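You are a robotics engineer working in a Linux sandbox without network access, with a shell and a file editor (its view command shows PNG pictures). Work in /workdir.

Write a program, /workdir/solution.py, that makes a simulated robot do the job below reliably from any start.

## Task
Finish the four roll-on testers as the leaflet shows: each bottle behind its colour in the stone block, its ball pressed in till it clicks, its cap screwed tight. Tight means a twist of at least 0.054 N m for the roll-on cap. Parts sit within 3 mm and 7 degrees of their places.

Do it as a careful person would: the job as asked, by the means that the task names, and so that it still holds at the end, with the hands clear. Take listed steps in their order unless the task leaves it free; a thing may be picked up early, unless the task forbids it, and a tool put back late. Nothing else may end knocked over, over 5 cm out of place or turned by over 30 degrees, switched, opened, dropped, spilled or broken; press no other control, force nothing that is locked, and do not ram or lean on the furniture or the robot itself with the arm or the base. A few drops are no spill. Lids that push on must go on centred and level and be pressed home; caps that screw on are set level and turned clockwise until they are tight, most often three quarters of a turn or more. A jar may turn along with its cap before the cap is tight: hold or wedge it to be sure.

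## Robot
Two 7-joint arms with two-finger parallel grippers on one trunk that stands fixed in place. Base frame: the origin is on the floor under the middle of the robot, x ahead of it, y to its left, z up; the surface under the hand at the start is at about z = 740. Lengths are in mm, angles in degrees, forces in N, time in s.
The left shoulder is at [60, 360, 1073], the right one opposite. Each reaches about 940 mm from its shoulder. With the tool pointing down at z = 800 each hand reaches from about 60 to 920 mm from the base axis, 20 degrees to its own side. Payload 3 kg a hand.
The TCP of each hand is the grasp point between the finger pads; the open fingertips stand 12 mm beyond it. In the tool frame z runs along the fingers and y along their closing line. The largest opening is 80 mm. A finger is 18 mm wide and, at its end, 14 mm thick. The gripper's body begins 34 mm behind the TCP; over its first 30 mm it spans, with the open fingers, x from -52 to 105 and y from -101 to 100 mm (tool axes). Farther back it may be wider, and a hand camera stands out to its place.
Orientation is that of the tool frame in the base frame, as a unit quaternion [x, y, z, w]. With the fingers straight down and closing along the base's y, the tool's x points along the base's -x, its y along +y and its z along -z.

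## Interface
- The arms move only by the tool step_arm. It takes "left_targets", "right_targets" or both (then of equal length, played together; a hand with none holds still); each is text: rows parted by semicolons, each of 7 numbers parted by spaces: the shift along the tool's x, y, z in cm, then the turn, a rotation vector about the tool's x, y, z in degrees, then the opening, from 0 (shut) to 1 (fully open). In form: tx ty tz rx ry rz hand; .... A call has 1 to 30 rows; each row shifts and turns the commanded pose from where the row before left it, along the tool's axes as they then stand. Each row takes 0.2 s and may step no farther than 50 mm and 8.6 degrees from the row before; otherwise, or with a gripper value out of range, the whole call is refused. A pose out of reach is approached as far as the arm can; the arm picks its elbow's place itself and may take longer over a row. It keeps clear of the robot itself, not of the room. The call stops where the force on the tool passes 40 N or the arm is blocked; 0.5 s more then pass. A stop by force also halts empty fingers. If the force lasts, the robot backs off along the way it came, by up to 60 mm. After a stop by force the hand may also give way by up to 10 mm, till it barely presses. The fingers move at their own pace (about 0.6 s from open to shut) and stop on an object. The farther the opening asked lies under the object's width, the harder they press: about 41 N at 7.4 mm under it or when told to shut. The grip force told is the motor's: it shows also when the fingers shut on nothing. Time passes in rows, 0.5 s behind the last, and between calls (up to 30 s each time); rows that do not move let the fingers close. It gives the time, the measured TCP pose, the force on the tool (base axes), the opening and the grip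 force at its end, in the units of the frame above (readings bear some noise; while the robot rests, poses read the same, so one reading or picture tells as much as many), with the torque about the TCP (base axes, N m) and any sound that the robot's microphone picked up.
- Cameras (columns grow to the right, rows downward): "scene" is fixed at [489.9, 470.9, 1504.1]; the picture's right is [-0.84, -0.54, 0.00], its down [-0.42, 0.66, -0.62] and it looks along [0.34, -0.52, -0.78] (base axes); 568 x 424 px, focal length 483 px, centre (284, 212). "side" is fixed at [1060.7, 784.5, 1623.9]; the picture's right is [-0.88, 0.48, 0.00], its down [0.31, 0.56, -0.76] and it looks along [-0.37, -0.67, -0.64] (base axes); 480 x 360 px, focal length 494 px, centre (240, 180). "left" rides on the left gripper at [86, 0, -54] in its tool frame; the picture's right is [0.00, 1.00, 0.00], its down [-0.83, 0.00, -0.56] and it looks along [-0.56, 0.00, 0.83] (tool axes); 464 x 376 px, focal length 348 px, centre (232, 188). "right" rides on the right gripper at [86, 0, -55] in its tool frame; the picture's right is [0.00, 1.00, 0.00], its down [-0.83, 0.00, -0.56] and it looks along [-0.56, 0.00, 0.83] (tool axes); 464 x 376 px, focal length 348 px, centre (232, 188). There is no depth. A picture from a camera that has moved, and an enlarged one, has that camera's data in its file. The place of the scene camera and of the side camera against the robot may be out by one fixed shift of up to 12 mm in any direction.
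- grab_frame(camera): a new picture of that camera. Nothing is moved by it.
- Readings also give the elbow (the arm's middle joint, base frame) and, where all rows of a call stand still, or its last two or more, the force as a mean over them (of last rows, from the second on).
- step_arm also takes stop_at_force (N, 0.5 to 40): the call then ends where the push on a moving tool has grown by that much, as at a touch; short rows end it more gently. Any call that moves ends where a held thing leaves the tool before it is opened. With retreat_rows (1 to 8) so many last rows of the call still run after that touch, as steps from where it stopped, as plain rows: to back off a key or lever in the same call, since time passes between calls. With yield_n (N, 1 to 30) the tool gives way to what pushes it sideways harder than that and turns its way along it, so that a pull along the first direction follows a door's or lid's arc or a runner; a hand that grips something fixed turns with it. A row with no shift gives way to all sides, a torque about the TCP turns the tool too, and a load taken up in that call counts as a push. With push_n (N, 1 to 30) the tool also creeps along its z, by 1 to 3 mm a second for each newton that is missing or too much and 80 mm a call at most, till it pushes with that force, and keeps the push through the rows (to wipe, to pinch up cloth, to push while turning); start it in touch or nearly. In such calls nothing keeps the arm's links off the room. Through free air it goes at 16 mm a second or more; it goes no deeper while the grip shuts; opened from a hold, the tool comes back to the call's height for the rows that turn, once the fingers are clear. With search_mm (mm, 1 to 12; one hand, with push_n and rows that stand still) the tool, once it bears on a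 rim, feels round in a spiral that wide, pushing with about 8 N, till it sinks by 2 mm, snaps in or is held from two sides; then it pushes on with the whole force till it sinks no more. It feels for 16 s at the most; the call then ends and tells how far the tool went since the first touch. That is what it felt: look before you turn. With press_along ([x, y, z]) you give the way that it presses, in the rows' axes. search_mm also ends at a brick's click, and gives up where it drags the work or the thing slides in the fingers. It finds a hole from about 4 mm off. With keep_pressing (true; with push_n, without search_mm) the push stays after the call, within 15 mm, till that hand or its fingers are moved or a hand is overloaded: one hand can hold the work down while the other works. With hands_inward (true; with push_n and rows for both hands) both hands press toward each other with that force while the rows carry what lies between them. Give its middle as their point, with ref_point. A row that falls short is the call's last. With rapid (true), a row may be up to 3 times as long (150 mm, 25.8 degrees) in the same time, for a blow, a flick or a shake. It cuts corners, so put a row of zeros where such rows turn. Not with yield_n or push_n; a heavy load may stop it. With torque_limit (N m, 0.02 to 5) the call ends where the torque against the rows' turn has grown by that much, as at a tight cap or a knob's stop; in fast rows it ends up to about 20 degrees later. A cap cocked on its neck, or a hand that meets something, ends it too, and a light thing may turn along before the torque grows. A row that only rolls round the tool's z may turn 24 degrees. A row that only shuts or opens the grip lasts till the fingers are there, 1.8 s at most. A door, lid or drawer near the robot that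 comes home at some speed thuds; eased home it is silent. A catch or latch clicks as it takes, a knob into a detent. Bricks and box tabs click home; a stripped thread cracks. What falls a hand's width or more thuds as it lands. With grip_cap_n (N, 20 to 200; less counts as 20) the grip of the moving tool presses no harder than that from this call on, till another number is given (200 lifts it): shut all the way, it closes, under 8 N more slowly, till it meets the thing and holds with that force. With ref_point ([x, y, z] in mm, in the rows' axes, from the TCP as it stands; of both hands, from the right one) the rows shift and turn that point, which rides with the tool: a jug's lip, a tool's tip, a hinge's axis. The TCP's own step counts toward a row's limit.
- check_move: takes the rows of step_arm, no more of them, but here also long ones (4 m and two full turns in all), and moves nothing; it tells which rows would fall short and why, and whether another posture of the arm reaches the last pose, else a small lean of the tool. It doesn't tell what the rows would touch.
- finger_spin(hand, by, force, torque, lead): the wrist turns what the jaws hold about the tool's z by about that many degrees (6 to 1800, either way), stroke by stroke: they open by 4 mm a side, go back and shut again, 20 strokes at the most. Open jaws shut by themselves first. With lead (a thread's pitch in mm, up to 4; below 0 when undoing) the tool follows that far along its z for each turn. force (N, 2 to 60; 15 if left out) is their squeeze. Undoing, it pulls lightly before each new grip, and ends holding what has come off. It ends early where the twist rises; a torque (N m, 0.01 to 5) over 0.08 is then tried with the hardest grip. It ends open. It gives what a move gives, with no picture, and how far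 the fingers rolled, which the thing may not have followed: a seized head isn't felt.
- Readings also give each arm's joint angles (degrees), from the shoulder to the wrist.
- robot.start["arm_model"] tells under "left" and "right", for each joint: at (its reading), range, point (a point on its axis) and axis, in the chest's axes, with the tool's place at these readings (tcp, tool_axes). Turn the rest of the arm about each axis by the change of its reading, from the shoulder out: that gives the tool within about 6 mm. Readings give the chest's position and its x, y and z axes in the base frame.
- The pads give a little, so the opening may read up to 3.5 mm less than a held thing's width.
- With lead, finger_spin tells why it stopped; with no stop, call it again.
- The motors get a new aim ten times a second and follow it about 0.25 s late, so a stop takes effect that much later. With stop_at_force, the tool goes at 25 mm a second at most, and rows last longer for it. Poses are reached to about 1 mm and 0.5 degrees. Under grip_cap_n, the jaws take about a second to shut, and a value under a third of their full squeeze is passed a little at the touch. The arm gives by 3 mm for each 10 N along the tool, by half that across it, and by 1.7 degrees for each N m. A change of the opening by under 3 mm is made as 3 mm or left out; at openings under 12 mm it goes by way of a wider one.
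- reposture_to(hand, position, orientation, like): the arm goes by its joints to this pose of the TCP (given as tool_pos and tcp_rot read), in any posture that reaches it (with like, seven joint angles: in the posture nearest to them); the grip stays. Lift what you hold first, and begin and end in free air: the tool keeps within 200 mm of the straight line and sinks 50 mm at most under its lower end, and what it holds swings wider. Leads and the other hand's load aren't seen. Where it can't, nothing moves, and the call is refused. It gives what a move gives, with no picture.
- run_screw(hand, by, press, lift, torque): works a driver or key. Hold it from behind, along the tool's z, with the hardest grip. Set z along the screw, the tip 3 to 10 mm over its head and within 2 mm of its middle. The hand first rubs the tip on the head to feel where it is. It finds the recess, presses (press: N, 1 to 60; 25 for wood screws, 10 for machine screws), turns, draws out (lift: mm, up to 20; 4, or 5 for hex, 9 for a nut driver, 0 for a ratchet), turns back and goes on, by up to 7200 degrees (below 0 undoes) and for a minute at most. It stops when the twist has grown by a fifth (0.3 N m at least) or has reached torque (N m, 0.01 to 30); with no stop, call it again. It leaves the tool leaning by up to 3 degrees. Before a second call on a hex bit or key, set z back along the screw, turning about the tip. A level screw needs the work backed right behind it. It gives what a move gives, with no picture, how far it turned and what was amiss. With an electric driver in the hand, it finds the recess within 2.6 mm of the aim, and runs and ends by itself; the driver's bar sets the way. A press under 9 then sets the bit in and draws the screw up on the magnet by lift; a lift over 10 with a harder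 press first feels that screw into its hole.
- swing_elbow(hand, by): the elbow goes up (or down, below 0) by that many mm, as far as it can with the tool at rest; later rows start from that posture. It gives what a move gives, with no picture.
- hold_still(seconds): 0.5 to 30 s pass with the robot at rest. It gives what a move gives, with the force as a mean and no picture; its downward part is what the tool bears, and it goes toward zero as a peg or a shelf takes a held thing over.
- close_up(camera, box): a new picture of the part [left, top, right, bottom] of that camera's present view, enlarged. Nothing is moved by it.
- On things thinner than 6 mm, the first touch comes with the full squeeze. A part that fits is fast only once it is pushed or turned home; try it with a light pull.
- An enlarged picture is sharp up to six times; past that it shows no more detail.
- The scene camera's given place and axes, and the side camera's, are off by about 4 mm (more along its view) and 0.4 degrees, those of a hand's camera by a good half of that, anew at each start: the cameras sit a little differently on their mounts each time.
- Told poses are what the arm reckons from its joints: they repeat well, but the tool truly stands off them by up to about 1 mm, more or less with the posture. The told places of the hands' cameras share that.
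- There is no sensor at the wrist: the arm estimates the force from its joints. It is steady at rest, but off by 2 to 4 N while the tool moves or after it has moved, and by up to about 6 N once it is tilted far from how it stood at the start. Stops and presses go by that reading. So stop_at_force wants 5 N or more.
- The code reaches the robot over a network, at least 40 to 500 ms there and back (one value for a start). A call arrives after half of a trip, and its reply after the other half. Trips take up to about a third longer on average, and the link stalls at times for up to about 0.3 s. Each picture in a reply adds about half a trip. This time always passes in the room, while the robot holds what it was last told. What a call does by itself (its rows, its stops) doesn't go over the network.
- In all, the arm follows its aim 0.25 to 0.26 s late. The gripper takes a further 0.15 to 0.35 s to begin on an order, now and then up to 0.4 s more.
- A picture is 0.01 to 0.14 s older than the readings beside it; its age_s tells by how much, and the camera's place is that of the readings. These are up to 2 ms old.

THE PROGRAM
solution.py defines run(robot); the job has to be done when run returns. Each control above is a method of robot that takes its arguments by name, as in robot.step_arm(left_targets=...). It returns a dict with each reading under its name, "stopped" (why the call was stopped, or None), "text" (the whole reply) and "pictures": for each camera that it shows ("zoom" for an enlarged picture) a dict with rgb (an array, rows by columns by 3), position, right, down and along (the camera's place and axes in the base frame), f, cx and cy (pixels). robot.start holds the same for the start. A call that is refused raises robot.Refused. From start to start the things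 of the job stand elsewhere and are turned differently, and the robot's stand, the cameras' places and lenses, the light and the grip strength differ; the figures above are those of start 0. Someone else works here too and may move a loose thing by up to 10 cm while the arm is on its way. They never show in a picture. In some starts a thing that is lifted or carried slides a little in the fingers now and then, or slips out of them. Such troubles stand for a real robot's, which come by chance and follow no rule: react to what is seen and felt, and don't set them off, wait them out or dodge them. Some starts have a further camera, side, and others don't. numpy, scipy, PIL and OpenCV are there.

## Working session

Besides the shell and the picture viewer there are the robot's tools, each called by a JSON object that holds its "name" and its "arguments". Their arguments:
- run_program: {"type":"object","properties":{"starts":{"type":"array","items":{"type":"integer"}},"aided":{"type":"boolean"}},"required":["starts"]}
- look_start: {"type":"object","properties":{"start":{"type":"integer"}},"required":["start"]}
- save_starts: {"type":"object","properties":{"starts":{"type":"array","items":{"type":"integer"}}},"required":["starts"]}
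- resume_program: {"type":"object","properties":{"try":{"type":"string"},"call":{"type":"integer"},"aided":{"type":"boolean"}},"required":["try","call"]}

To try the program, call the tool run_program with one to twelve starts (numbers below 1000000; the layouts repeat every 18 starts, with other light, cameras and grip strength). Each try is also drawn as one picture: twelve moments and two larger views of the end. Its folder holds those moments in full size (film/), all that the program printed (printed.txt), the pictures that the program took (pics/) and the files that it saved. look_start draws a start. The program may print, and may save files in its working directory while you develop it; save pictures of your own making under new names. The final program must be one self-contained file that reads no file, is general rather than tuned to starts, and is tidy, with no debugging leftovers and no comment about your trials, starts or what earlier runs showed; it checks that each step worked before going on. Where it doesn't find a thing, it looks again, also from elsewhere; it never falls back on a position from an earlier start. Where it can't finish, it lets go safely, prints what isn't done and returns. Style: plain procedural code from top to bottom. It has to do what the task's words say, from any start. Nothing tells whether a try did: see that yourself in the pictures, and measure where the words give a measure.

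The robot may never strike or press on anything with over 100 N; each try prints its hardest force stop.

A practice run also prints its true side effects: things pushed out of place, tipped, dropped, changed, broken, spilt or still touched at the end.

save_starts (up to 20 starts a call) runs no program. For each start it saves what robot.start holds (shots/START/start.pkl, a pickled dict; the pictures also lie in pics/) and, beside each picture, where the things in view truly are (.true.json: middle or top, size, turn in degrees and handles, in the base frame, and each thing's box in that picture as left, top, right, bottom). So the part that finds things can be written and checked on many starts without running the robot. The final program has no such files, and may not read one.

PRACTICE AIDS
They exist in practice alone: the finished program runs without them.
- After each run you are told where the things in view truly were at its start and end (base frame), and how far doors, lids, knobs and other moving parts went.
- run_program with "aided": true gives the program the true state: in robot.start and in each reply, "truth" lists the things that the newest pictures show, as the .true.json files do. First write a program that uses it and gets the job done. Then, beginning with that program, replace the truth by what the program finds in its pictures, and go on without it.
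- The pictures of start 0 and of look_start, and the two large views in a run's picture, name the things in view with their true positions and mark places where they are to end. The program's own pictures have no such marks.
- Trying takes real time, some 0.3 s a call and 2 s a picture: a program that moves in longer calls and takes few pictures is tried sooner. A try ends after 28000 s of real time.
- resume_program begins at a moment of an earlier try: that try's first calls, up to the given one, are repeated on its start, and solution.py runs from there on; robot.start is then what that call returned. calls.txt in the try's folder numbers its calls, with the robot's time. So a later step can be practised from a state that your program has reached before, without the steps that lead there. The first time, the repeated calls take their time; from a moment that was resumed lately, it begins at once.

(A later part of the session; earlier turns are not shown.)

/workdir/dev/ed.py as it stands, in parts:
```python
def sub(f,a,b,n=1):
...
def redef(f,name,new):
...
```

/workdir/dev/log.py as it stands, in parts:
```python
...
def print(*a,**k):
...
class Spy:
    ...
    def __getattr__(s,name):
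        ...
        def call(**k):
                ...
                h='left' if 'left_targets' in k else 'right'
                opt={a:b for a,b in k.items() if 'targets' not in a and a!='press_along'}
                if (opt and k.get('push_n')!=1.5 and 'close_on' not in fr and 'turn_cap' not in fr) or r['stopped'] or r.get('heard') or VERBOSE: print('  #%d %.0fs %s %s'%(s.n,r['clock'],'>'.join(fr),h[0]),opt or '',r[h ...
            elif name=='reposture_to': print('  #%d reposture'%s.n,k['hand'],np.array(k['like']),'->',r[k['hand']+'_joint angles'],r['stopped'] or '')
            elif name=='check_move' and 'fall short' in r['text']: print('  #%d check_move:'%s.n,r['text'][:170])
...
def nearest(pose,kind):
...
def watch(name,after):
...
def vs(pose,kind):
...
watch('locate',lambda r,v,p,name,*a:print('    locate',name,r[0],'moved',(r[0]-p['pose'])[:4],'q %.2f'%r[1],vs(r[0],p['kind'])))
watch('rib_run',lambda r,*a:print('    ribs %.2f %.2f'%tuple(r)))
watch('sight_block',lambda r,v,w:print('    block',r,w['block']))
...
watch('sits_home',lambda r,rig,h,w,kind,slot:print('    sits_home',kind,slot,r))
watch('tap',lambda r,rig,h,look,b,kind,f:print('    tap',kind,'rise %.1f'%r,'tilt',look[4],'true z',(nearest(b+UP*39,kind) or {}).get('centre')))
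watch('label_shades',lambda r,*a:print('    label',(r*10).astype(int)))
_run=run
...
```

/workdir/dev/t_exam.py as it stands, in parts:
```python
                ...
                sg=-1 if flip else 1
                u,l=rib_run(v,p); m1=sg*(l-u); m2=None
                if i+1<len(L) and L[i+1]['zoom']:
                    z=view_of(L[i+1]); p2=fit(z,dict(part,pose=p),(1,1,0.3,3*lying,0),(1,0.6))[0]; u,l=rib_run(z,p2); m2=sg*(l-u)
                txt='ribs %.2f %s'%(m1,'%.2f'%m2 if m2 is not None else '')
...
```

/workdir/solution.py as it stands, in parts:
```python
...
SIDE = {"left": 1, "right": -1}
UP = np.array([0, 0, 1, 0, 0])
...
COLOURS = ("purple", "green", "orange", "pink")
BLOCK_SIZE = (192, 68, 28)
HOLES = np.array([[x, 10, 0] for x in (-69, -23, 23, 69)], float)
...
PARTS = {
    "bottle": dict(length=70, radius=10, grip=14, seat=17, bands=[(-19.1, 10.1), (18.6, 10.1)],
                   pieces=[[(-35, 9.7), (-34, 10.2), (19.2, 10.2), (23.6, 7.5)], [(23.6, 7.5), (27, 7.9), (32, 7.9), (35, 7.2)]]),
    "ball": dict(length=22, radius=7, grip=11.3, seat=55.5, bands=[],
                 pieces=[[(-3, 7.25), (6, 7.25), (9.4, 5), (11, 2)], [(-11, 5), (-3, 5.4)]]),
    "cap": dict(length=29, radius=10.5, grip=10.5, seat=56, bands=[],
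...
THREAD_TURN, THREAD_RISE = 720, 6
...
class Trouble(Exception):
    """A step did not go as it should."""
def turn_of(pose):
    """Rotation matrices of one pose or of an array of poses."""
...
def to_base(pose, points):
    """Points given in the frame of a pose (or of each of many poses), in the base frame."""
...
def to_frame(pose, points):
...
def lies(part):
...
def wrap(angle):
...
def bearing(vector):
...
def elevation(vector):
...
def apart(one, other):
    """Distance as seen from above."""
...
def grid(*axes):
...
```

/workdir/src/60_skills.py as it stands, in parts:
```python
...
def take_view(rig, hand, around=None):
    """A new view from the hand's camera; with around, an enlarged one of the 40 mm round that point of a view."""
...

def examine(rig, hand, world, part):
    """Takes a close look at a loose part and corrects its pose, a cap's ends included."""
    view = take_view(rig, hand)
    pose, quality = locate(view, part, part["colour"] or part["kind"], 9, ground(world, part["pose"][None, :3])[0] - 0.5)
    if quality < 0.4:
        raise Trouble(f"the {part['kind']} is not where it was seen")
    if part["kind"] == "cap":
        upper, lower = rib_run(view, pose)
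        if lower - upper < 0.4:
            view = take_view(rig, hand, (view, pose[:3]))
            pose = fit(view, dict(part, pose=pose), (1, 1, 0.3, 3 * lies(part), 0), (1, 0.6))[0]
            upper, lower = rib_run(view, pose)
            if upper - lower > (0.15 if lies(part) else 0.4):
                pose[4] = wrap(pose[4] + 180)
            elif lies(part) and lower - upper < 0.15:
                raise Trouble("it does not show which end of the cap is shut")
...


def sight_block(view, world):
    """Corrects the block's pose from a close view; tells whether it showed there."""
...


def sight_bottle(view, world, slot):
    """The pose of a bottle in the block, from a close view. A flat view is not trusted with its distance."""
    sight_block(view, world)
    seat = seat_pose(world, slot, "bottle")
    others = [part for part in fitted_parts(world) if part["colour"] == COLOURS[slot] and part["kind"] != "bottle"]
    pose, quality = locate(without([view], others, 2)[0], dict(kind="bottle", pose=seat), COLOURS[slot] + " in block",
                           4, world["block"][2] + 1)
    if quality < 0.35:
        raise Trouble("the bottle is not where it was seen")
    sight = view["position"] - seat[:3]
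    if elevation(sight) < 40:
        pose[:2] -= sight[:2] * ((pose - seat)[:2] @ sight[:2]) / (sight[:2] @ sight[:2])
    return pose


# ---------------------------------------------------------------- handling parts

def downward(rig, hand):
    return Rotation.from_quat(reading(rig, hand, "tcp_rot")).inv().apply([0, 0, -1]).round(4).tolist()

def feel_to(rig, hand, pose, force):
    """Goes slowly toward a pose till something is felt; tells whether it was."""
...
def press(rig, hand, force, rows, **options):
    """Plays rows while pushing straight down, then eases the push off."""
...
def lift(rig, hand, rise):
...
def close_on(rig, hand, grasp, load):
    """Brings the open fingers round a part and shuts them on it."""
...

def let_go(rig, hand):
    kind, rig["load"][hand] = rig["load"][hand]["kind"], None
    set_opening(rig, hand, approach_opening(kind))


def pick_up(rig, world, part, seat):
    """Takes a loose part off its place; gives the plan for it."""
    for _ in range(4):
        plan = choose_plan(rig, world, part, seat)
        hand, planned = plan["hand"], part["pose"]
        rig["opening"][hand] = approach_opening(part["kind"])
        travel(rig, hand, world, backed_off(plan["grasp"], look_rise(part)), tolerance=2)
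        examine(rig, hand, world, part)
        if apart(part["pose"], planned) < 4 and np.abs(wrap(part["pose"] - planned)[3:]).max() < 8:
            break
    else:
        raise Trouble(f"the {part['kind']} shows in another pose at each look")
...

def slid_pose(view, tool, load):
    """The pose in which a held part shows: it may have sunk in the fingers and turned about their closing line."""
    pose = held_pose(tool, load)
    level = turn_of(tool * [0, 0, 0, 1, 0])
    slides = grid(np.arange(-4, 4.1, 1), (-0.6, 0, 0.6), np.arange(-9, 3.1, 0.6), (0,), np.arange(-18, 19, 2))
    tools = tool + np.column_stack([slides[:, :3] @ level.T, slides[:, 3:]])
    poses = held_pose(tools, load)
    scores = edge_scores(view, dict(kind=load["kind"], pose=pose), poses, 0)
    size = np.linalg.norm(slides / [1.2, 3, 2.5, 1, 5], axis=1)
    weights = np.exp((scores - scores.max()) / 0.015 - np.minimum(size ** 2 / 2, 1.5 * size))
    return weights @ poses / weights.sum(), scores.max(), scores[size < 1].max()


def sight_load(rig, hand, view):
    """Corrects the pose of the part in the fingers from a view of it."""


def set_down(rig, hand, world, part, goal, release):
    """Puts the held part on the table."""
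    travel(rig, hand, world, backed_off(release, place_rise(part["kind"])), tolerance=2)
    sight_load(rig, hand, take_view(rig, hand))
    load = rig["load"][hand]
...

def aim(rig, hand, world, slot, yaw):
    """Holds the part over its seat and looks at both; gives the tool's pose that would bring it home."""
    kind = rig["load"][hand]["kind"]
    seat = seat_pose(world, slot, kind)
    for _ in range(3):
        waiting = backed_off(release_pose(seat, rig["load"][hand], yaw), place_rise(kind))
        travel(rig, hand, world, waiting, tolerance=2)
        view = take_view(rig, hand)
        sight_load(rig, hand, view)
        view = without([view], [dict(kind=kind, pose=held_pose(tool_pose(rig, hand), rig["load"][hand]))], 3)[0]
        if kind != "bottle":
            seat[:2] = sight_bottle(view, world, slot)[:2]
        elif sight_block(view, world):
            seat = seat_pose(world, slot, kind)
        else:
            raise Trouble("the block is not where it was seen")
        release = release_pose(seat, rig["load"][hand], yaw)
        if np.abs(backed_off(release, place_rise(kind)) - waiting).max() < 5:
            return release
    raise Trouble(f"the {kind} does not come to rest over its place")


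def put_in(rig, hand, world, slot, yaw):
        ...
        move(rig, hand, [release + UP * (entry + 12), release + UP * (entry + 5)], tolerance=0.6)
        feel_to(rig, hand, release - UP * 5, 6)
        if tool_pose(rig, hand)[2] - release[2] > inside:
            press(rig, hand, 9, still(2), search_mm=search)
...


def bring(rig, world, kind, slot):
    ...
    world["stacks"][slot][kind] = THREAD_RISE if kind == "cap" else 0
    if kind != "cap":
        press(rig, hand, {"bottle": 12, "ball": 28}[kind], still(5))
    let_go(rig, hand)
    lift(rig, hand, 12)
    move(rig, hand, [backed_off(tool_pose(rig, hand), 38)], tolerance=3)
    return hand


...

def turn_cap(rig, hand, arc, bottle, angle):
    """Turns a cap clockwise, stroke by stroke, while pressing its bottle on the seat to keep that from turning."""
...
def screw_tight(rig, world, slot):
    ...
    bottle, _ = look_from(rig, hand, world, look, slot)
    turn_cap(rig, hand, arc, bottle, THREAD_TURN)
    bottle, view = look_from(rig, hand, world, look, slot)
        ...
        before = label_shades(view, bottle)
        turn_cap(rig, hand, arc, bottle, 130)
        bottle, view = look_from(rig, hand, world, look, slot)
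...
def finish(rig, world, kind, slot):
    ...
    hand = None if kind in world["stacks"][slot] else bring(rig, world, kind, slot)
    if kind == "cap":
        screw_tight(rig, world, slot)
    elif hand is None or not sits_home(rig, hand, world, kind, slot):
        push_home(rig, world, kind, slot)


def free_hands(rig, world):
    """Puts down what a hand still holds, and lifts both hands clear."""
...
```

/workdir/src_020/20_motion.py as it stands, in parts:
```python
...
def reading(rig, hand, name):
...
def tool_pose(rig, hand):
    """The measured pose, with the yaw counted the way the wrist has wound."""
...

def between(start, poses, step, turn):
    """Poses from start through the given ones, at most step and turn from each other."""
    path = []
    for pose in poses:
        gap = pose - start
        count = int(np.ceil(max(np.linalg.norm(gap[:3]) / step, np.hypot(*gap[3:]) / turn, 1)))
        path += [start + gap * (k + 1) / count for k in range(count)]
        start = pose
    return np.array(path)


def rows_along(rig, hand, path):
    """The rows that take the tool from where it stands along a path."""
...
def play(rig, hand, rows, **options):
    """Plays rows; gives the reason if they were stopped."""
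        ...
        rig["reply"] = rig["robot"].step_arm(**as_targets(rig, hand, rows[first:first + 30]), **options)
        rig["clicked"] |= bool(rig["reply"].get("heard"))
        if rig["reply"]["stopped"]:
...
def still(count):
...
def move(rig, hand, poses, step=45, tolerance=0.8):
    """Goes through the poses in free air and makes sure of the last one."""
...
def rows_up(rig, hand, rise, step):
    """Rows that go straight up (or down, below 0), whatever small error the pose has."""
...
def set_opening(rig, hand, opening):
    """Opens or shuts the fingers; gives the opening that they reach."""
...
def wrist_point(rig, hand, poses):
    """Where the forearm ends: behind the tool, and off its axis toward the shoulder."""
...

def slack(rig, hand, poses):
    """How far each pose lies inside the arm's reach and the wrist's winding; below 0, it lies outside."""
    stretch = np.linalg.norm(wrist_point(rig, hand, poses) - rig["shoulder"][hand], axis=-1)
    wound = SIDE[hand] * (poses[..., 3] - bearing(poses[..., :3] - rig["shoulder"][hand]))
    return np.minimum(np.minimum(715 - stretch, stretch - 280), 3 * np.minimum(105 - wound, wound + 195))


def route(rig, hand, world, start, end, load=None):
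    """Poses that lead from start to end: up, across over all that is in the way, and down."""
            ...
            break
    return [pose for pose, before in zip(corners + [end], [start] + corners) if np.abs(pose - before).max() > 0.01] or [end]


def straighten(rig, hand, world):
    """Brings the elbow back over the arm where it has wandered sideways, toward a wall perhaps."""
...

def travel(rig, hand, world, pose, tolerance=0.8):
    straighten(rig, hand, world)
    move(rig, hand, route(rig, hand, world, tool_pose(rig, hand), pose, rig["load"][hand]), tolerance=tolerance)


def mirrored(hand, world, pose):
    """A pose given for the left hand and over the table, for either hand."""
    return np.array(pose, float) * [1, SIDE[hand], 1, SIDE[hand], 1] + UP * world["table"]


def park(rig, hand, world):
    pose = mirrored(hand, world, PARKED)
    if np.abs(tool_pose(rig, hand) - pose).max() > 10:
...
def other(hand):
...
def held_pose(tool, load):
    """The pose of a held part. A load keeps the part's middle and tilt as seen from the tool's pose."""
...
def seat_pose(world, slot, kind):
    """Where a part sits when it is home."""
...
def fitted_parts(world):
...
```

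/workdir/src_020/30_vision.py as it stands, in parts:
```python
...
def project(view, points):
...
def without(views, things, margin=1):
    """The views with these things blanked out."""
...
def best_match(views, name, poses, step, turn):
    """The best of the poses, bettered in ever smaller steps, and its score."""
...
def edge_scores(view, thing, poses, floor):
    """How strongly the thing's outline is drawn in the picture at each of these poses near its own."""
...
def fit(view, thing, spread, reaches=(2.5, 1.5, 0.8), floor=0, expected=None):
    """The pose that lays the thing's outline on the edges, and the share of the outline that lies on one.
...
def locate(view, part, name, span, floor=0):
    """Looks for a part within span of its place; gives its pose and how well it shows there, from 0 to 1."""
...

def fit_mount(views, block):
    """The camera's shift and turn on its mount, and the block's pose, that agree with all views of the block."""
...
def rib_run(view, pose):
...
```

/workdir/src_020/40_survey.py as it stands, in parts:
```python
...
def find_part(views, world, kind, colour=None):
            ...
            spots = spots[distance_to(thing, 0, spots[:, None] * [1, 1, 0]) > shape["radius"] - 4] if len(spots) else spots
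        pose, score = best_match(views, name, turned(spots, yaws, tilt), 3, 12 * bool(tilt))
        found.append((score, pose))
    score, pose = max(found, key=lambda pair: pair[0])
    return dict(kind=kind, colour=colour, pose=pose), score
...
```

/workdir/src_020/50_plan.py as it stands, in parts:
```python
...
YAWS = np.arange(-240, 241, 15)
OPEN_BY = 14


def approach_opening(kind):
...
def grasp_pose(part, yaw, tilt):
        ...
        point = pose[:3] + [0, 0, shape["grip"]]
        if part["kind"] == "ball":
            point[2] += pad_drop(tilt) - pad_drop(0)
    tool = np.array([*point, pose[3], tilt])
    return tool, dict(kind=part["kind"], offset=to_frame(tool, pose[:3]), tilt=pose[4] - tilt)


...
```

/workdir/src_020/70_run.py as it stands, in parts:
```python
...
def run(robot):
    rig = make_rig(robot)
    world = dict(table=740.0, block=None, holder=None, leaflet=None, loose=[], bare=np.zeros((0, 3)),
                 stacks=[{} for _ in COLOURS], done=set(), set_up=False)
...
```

View /workdir/view/a.png

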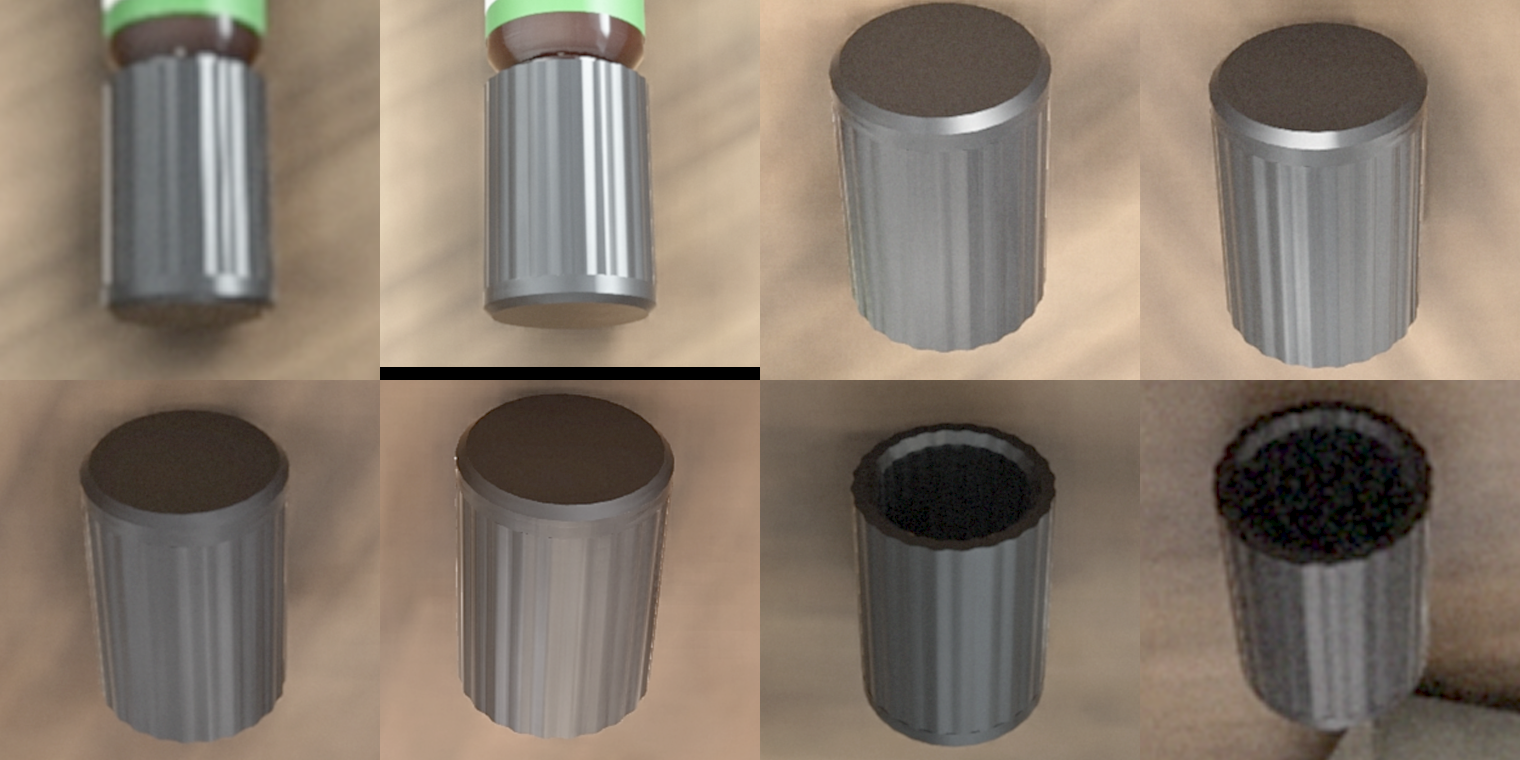

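```bash
cd /workdir/dev && python3 - <<'EOF'
from ed import *
# motion
sub('20_motion.py','''rig["clicked"] |= bool(rig["reply"].get("heard"))''','''rig["clicked"] |= any(sound in str(rig["reply"].get("heard")) for sound in ("snap", "click"))''')
redef('20_motion.py','slack','''
def slack(rig, hand, poses):
    """How far each pose lies inside the arm's reach, the wrist's winding and the room; below 0, it lies outside."""
    wrist = wrist_point(rig, hand, poses)
    stretch = np.linalg.norm(wrist - rig["shoulder"][hand], axis=-1)
    wound = SIDE[hand] * (poses[..., 3] - bearing(poses[..., :3] - rig["shoulder"][hand]))
    return np.min([715 - stretch, stretch - 280, 3 * (105 - wound), 3 * (wound + 195), 480 - np.abs(wrist[..., 1])], 0)
''')
sub('20_motion.py','''    return [pose for pose, before in zip(corners + [end], [start] + corners) if np.abs(pose - before).max() > 0.01] or [end]''','''    return corners + [end]''')
redef('20_motion.py','between','''
def between(start, poses, step, turn):
    """Poses from start through the given ones, at most step and turn from each other."""
    path = []
    for pose in poses:
        gap = pose - start
        count = int(np.ceil(max(np.linalg.norm(gap[:3]) / step, np.hypot(*gap[3:]) / turn)))
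        path += [start + gap * (k + 1) / count for k in range(count)]
        start = pose
    return np.array(path or [start])
''')
redef('20_motion.py','straighten','''
def straighten(rig, hand, pose):
    """If the elbow has wandered sideways, toward a wall perhaps, brings it back with the tool over this free pose."""
    if -5 < reading(rig, hand, "joint angles")[2] < 20:
        return
    move(rig, hand, [pose + UP * 30], tolerance=5)
    like = reading(rig, hand, "joint angles")
    like[[0, 2]] += 1.5 * (like[2] - 6) * np.array([1, -1])
    try:
        rig["reply"] = rig["robot"].reposture_to(hand=hand, position=rig["reply"][f"{hand}_tool_pos"],
                                                 orientation=rig["reply"][f"{hand}_tcp_rot"], like=like.tolist())
    except rig["robot"].Refused:
        rig["reply"] = rig["robot"].swing_elbow(hand=hand, by=100)
''')
redef('20_motion.py','travel','''
def travel(rig, hand, world, pose, tolerance=0.8):
    """Takes the hand to a pose over all that is in the way. A wide tilt swings the elbow, so it is made in halves."""
    start, load = tool_pose(rig, hand), rig["load"][hand]
    up, across, _ = route(rig, hand, world, start, pose, load)
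    if apart(start, pose) > 60 or np.abs(pose - start)[3:].max() > 30:
        straighten(rig, hand, up)
    if abs(pose[4] - start[4]) > 45:
        move(rig, hand, [up, (up + across) / 2], tolerance=5)
        straighten(rig, hand, (up + across) / 2)
    move(rig, hand, route(rig, hand, world, tool_pose(rig, hand), pose, load), tolerance=tolerance)
''')
# vision
sub('30_vision.py','def fit_mount(views, block):','''def slid_pose(view, tool, load):
    """The pose of a held part, which may have sunk in the fingers and turned about their closing line."""
    pose = held_pose(tool, load)
    slides = grid(np.arange(-4, 4.1), (-0.6, 0, 0.6), np.arange(-9, 3.1, 0.6), (0,), np.arange(-20, 21, 2))
    level = turn_of([0, 0, 0, tool[3], 0])
    poses = held_pose(tool + np.column_stack([slides[:, :3] @ level.T, slides[:, 3:]]), load)
    scores = edge_scores(view, dict(kind=load["kind"], pose=pose), poses, 0)
    sizes = np.linalg.norm(slides / [1.2, 3, 2.5, 1, 5], axis=1)
    if scores.max() < max(scores[sizes < 0.8].max() + 0.12, 0.45):
        return pose
    weights = np.exp((scores - scores.max()) / 0.015 - 1.5 * sizes)
    return weights @ poses / weights.sum()


def fit_mount(views, block):''')
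redef('60_skills.py','slid_pose','')
redef('60_skills.py','sight_load','''
def sight_load(rig, hand, view):
    """Corrects the pose of the part in the fingers from a view of it; gives the view without that part."""
    tool, load = tool_pose(rig, hand), rig["load"][hand]
    pose = slid_pose(view, tool, load)
    rig["load"][hand] = dict(load, offset=to_frame(tool, pose[:3]), tilt=pose[4] - tool[4])
    return without([view], [dict(kind=load["kind"], pose=pose)], 3)[0]
''')
redef('60_skills.py','examine','''
def examine(rig, hand, world, part):
    """Takes a close look at a loose part and corrects its pose, a cap's ends included."""
    view = take_view(rig, hand)
    pose, quality = locate(view, part, part["colour"] or part["kind"], 9, ground(world, part["pose"][None, :3])[0] - 0.5)
    if quality < 0.4:
        world["doubted"].append(part["pose"])
        raise Trouble(f"the {part['kind']} is not where it was seen")
    if part["kind"] == "cap" and upturned(view, pose) > -0.4:
        view = take_view(rig, hand, (view, pose[:3]))
        pose = fit(view, dict(part, pose=pose), (1, 1, 0.3, 3 * lies(part), 0), (1, 0.6))[0]
        if upturned(view, pose) > (0 if lies(part) else 0.4):
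            pose[4] = wrap(pose[4] + 180)
    part["pose"] = pose
''')
redef('30_vision.py','rib_run','''
def upturned(view, pose):
    """From -1 to 1, how much it looks as if a cap's ends were the other way round: its ribs stop short of the shut one."""
    angles = np.radians(bearing(to_frame(pose, view["position"])) + np.arange(-55, 55.1, 1))

    def ribs(heights):
        points = np.stack(np.broadcast_arrays(10.3 * np.cos(angles), 10.3 * np.sin(angles), heights[:, None]), -1)
        spots = (project(view, to_base(pose, points)) - 0.5).astype(np.float32)
        shade = cv2.remap(view["rgb"], spots, None, cv2.INTER_LINEAR, borderMode=cv2.BORDER_REPLICATE).mean((0, 2))
        shade = np.log(shade + 20)[None]
        return (cv2.GaussianBlur(shade, (0, 0), 1.2) - cv2.GaussianBlur(shade, (0, 0), 6))[0]

    changes = []
    for end in (1, -1):
        within, outer = ribs(end * np.linspace(9, 11, 20)), ribs(end * np.linspace(12.4, 13.4, 12))
        changes.append(np.sum((outer - within) ** 2) / (np.sum(outer ** 2 + within ** 2) + 1e-3))
    return changes[1] - changes[0]
''')
redef('60_skills.py','sight_block','''
def is_flat(view, world, slot):
    """Whether a view meets a hole at too low an angle to tell its distance."""
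    return elevation(view["position"] - to_base(world["block"], HOLES[slot])[0]) < 42


def sight_block(view, world):
    """Corrects the block's pose from a close view; tells whether it showed there."""
    sight = without([view], fitted_parts(world), 2)[0]
    poses = world["block"] + grid((-5, 0, 5), (-5, 0, 5), (0,), (-3, 0, 3), (0,))
    pose, score = best_match([sight], "block", poses, 3, 2)
    if score < 0.35:
        return False
    pose, quality, _ = fit(sight, dict(kind="block", pose=pose), (3, 3, 0.7, 2, 0),
                           expected=np.array([*pose[:2], world["table"] + BLOCK_SIZE[2], *pose[3:]]))
    shows = quality > (0.4 if apart(pose, world["block"]) < 4 else 0.55)
    if shows:
        world["block"] = pose
    return shows
''')
redef('60_skills.py','sight_bottle','''
def sight_bottle(view, world, slot):
    """The pose of a bottle in the block, from a close view. A flat view only tells how far it stands to the side."""
    flat = is_flat(view, world, slot)
    if not flat:
        sight_block(view, world)
    seat = seat_pose(world, slot, "bottle")
    nearer = [part for part in fitted_parts(world) if apart(part["pose"], seat) > 6 and
              apart(part["pose"], view["position"]) < apart(seat, view["position"])]
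    over = [part for part in fitted_parts(world) if apart(part["pose"], seat) < 6 and part["kind"] != "bottle"]
    pose, quality = locate(without([view], nearer + over, 2)[0], dict(kind="bottle", pose=seat),
                           COLOURS[slot] + " in block", 4 - flat, world["block"][2] + 1)
    if flat:
        across = np.cross(view["position"] - seat[:3], [0, 0, 1])
        return seat + np.append(across, [0, 0]) * (quality > 0.45) * ((pose - seat)[:3] @ across) / (across @ across)
    if quality < 0.35:
        raise Trouble("the bottle is not where it was seen")
    return pose
''')
redef('60_skills.py','aim','''
def aim(rig, hand, world, slot, yaw):
    """Holds the part over its seat and looks at both; gives the tool's pose that would bring it home."""
    kind = rig["load"][hand]["kind"]
    seat = seat_pose(world, slot, kind)
    for _ in range(3):
        waiting = backed_off(release_pose(seat, rig["load"][hand], yaw), place_rise(kind))
        travel(rig, hand, world, waiting, tolerance=2)
        view = sight_load(rig, hand, take_view(rig, hand))
        if kind != "bottle":
            seat[:2] = sight_bottle(view, world, slot)[:2]
        elif is_flat(view, world, slot) or sight_block(view, world):
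            seat = seat_pose(world, slot, kind)
        else:
            raise Trouble("the block is not where it was seen")
        release = release_pose(seat, rig["load"][hand], yaw)
        if np.abs(backed_off(release, place_rise(kind)) - waiting).max() < 5:
            return release
    raise Trouble(f"the {kind} does not come to rest over its place")
''')
sub('60_skills.py','''        feel_to(rig, hand, release - UP * 5, 6)
''','''        if not feel_to(rig, hand, release - UP * 7, 6):
            lift(rig, hand, entry + 20)
            raise Trouble(f"the {kind} finds nothing to rest on")
''')
redef('60_skills.py','let_go','''
def let_go(rig, hand):
    kind, rig["load"][hand] = rig["load"][hand]["kind"], None
    set_opening(rig, hand, approach_opening(kind))


def shed_cap(rig, hand):
    """Lets go of a cap on its bottle and sinks a little. A rib jammed in a pad holds the hand up till it is pushed off."""
    top = tool_pose(rig, hand)[2]
    rig["load"][hand], rig["opening"][hand] = None, approach_opening("cap")
    for depth in (3, 6, 9, 12):
        play(rig, hand, still(2) + rows_up(rig, hand, -3, 1.5))
        if top - tool_pose(rig, hand)[2] > 0.6 * depth:
            return
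    raise Trouble("the cap hangs on a finger")
''')
sub('60_skills.py','''    if kind != "cap":
        press(rig, hand, {"bottle": 12, "ball": 28}[kind], still(5))
    let_go(rig, hand)
    lift(rig, hand, 12)
''','''    if kind == "cap":
        shed_cap(rig, hand)
    else:
        press(rig, hand, {"bottle": 12, "ball": 28}[kind], still(5))
        let_go(rig, hand)
    lift(rig, hand, 12)
''')
redef('60_skills.py','turn_cap','''
def turn_cap(rig, hand, arc, bottle, angle, force):
    """Turns a cap clockwise, stroke by stroke, while pressing its bottle on the seat to keep that from turning."""
    cap = dict(kind="cap", pose=bottle + UP * (PARTS["cap"]["seat"] - PARTS["bottle"]["seat"] + 1))
    strokes = int(np.ceil(angle / (arc[0, 3] - arc[-1, 3])))
    yaws = arc[0, 3] - np.linspace(0, angle / strokes, int(angle / strokes / 8) + 2)
    poses, loads = zip(*[grasp_pose(cap, yaw, arc[0, 4]) for yaw in yaws])
    move(rig, hand, [backed_off(poses[0], look_rise(cap) - 8)])
    for stroke in range(strokes):
        if stroke:
            move(rig, hand, [tool_pose(rig, hand) + UP * 5, poses[0] + UP * 3], tolerance=2.5)
        close_on(rig, hand, poses[0], loads[0])
        press(rig, hand, force, rows_along(rig, hand, poses[1:] + tool_pose(rig, hand) - poses[0]))
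        if tool_pose(rig, hand)[3] > yaws[-1] + 10:
            raise Trouble("the hand was held up while it turned the cap")
        shed_cap(rig, hand)
    lift(rig, hand, 32)
''')
sub('60_skills.py','turn_cap(rig, hand, arc, bottle, THREAD_TURN)','turn_cap(rig, hand, arc, bottle, THREAD_TURN, 7)')
sub('60_skills.py','turn_cap(rig, hand, arc, bottle, 130)','turn_cap(rig, hand, arc, bottle, 130, 25)')
sub('50_plan.py','''        if part["kind"] == "ball":
            point[2] += pad_drop(tilt) - pad_drop(0)
''','''        if part["kind"] == "ball":
            point[2] += pad_drop(tilt) - pad_drop(0)
        elif part["kind"] == "cap" and abs(tilt) < 4:
            point += turn_of([0, 0, 0, yaw, 0]) @ [BESIDE_GROOVE, 0, 0]
''')
sub('50_plan.py','OPEN_BY = 14\n','OPEN_BY = 14\nBESIDE_GROOVE = 5  # A cap is held this far off the middle of the pads, whose groove can catch its ribs.\n')
sub('40_survey.py','''        pose, score = best_match(views, name, turned(spots, yaws, tilt), 3, 12 * bool(tilt))
        found.append((score, pose))
''','''        for doubted in (False, True):
            near = np.any([apart(spots, pose) < 12 for pose in world["doubted"] + [np.zeros(3)]], 0)
            pose, score = best_match(views, name, turned(spots[near == doubted], yaws, tilt), 3, 12 * bool(tilt))
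            found.append((score - 0.2 * doubted, pose))
''')
sub('70_run.py','bare=np.zeros((0, 3)),','doubted=[], bare=np.zeros((0, 3)),')
s=open('log.py').read()
s=s.replace("watch('rib_run',lambda r,*a:print('    ribs %.2f %.2f'%tuple(r)))","watch('upturned',lambda r,*a:print('    upturned %.2f'%r))\nwatch('slid_pose',lambda r,v,tool,ld:np.abs(r-held_pose(tool,ld)).max()>0.01 and print('    SLID',to_frame(tool*[1,1,1,1,0],r[:3])-to_frame(tool*[1,1,1,1,0],held_pose(tool,ld)[:3]),r[4]-held_pose(tool,ld)[4],vs(r,ld['kind'])))")
s=s.replace("                opt={a:b","                if 'shed_cap' in fr:\n                    CTX['shed']=CTX.get('shed',0)+1\n                    if CTX['shed']>1: TROUBLES.append('#%d stuck cap %s'%(s.n,r[h+'_ft_force'])); print('  STUCK',s.n,r[h+'_tool_pos'],r[h+'_ft_force'])\n                else: CTX['shed']=0\n                opt={a:b")
s=s.replace("print('  #%d reposture'%s.n,k['hand'],np.array(k['like']),'->',r[k['hand']+'_joint angles'],r['stopped'] or '')","print('  #%d reposture'%s.n,k['hand'],'j3 %.0f'%(18-2*k['like'][2]),'->',r[k['hand']+'_joint angles'],r['stopped'] or '')")
s=s.replace("watch('tap',lambda r,rig,h,look,b,kind,f:print('    tap',kind,'rise %.1f'%r,'tilt',look[4],'true z',(nearest(b+UP*39,kind) or {}).get('centre')))","watch('tap',lambda r,rig,h,look,b,kind,f:print('    tap',kind,'rise %.1f'%r,'tilt',look[4],'true z',(nearest(b+UP*39,kind) or {}).get('centre')))\nwatch('look_from',lambda r,*a:(lambda c,b:c and b and print('    cap-bottle yaw %d'%wrap(c['yaw']-b['yaw']),'bottle yaw',b['yaw'],'cap z',c['centre'][2]))(nearest(r[0]+UP*39,'cap'),nearest(r[0],'bottle')))")
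open('log.py','w').write(s)
s=open('t_exam.py').read()
s=s.replace("u,l=rib_run(v,p); m1=sg*(l-u)","m1=-upturned(v,p)").replace("u,l=rib_run(z,p2); m2=sg*(l-u)","m2=-upturned(z,p2)")
open('t_exam.py','w').write(s)
EOF
python3 t_exam.py | grep True | awk '{print $1,$2,$6,$(NF-1),$NF}' | column -c 200; cd .. && python3 dev/build.py dev/tw.py dev/log.py && python3 -m pyflakes solution.py 2>&1 | head
```

```text
python3.13: No module named pyflakesbash: column: command not found
```

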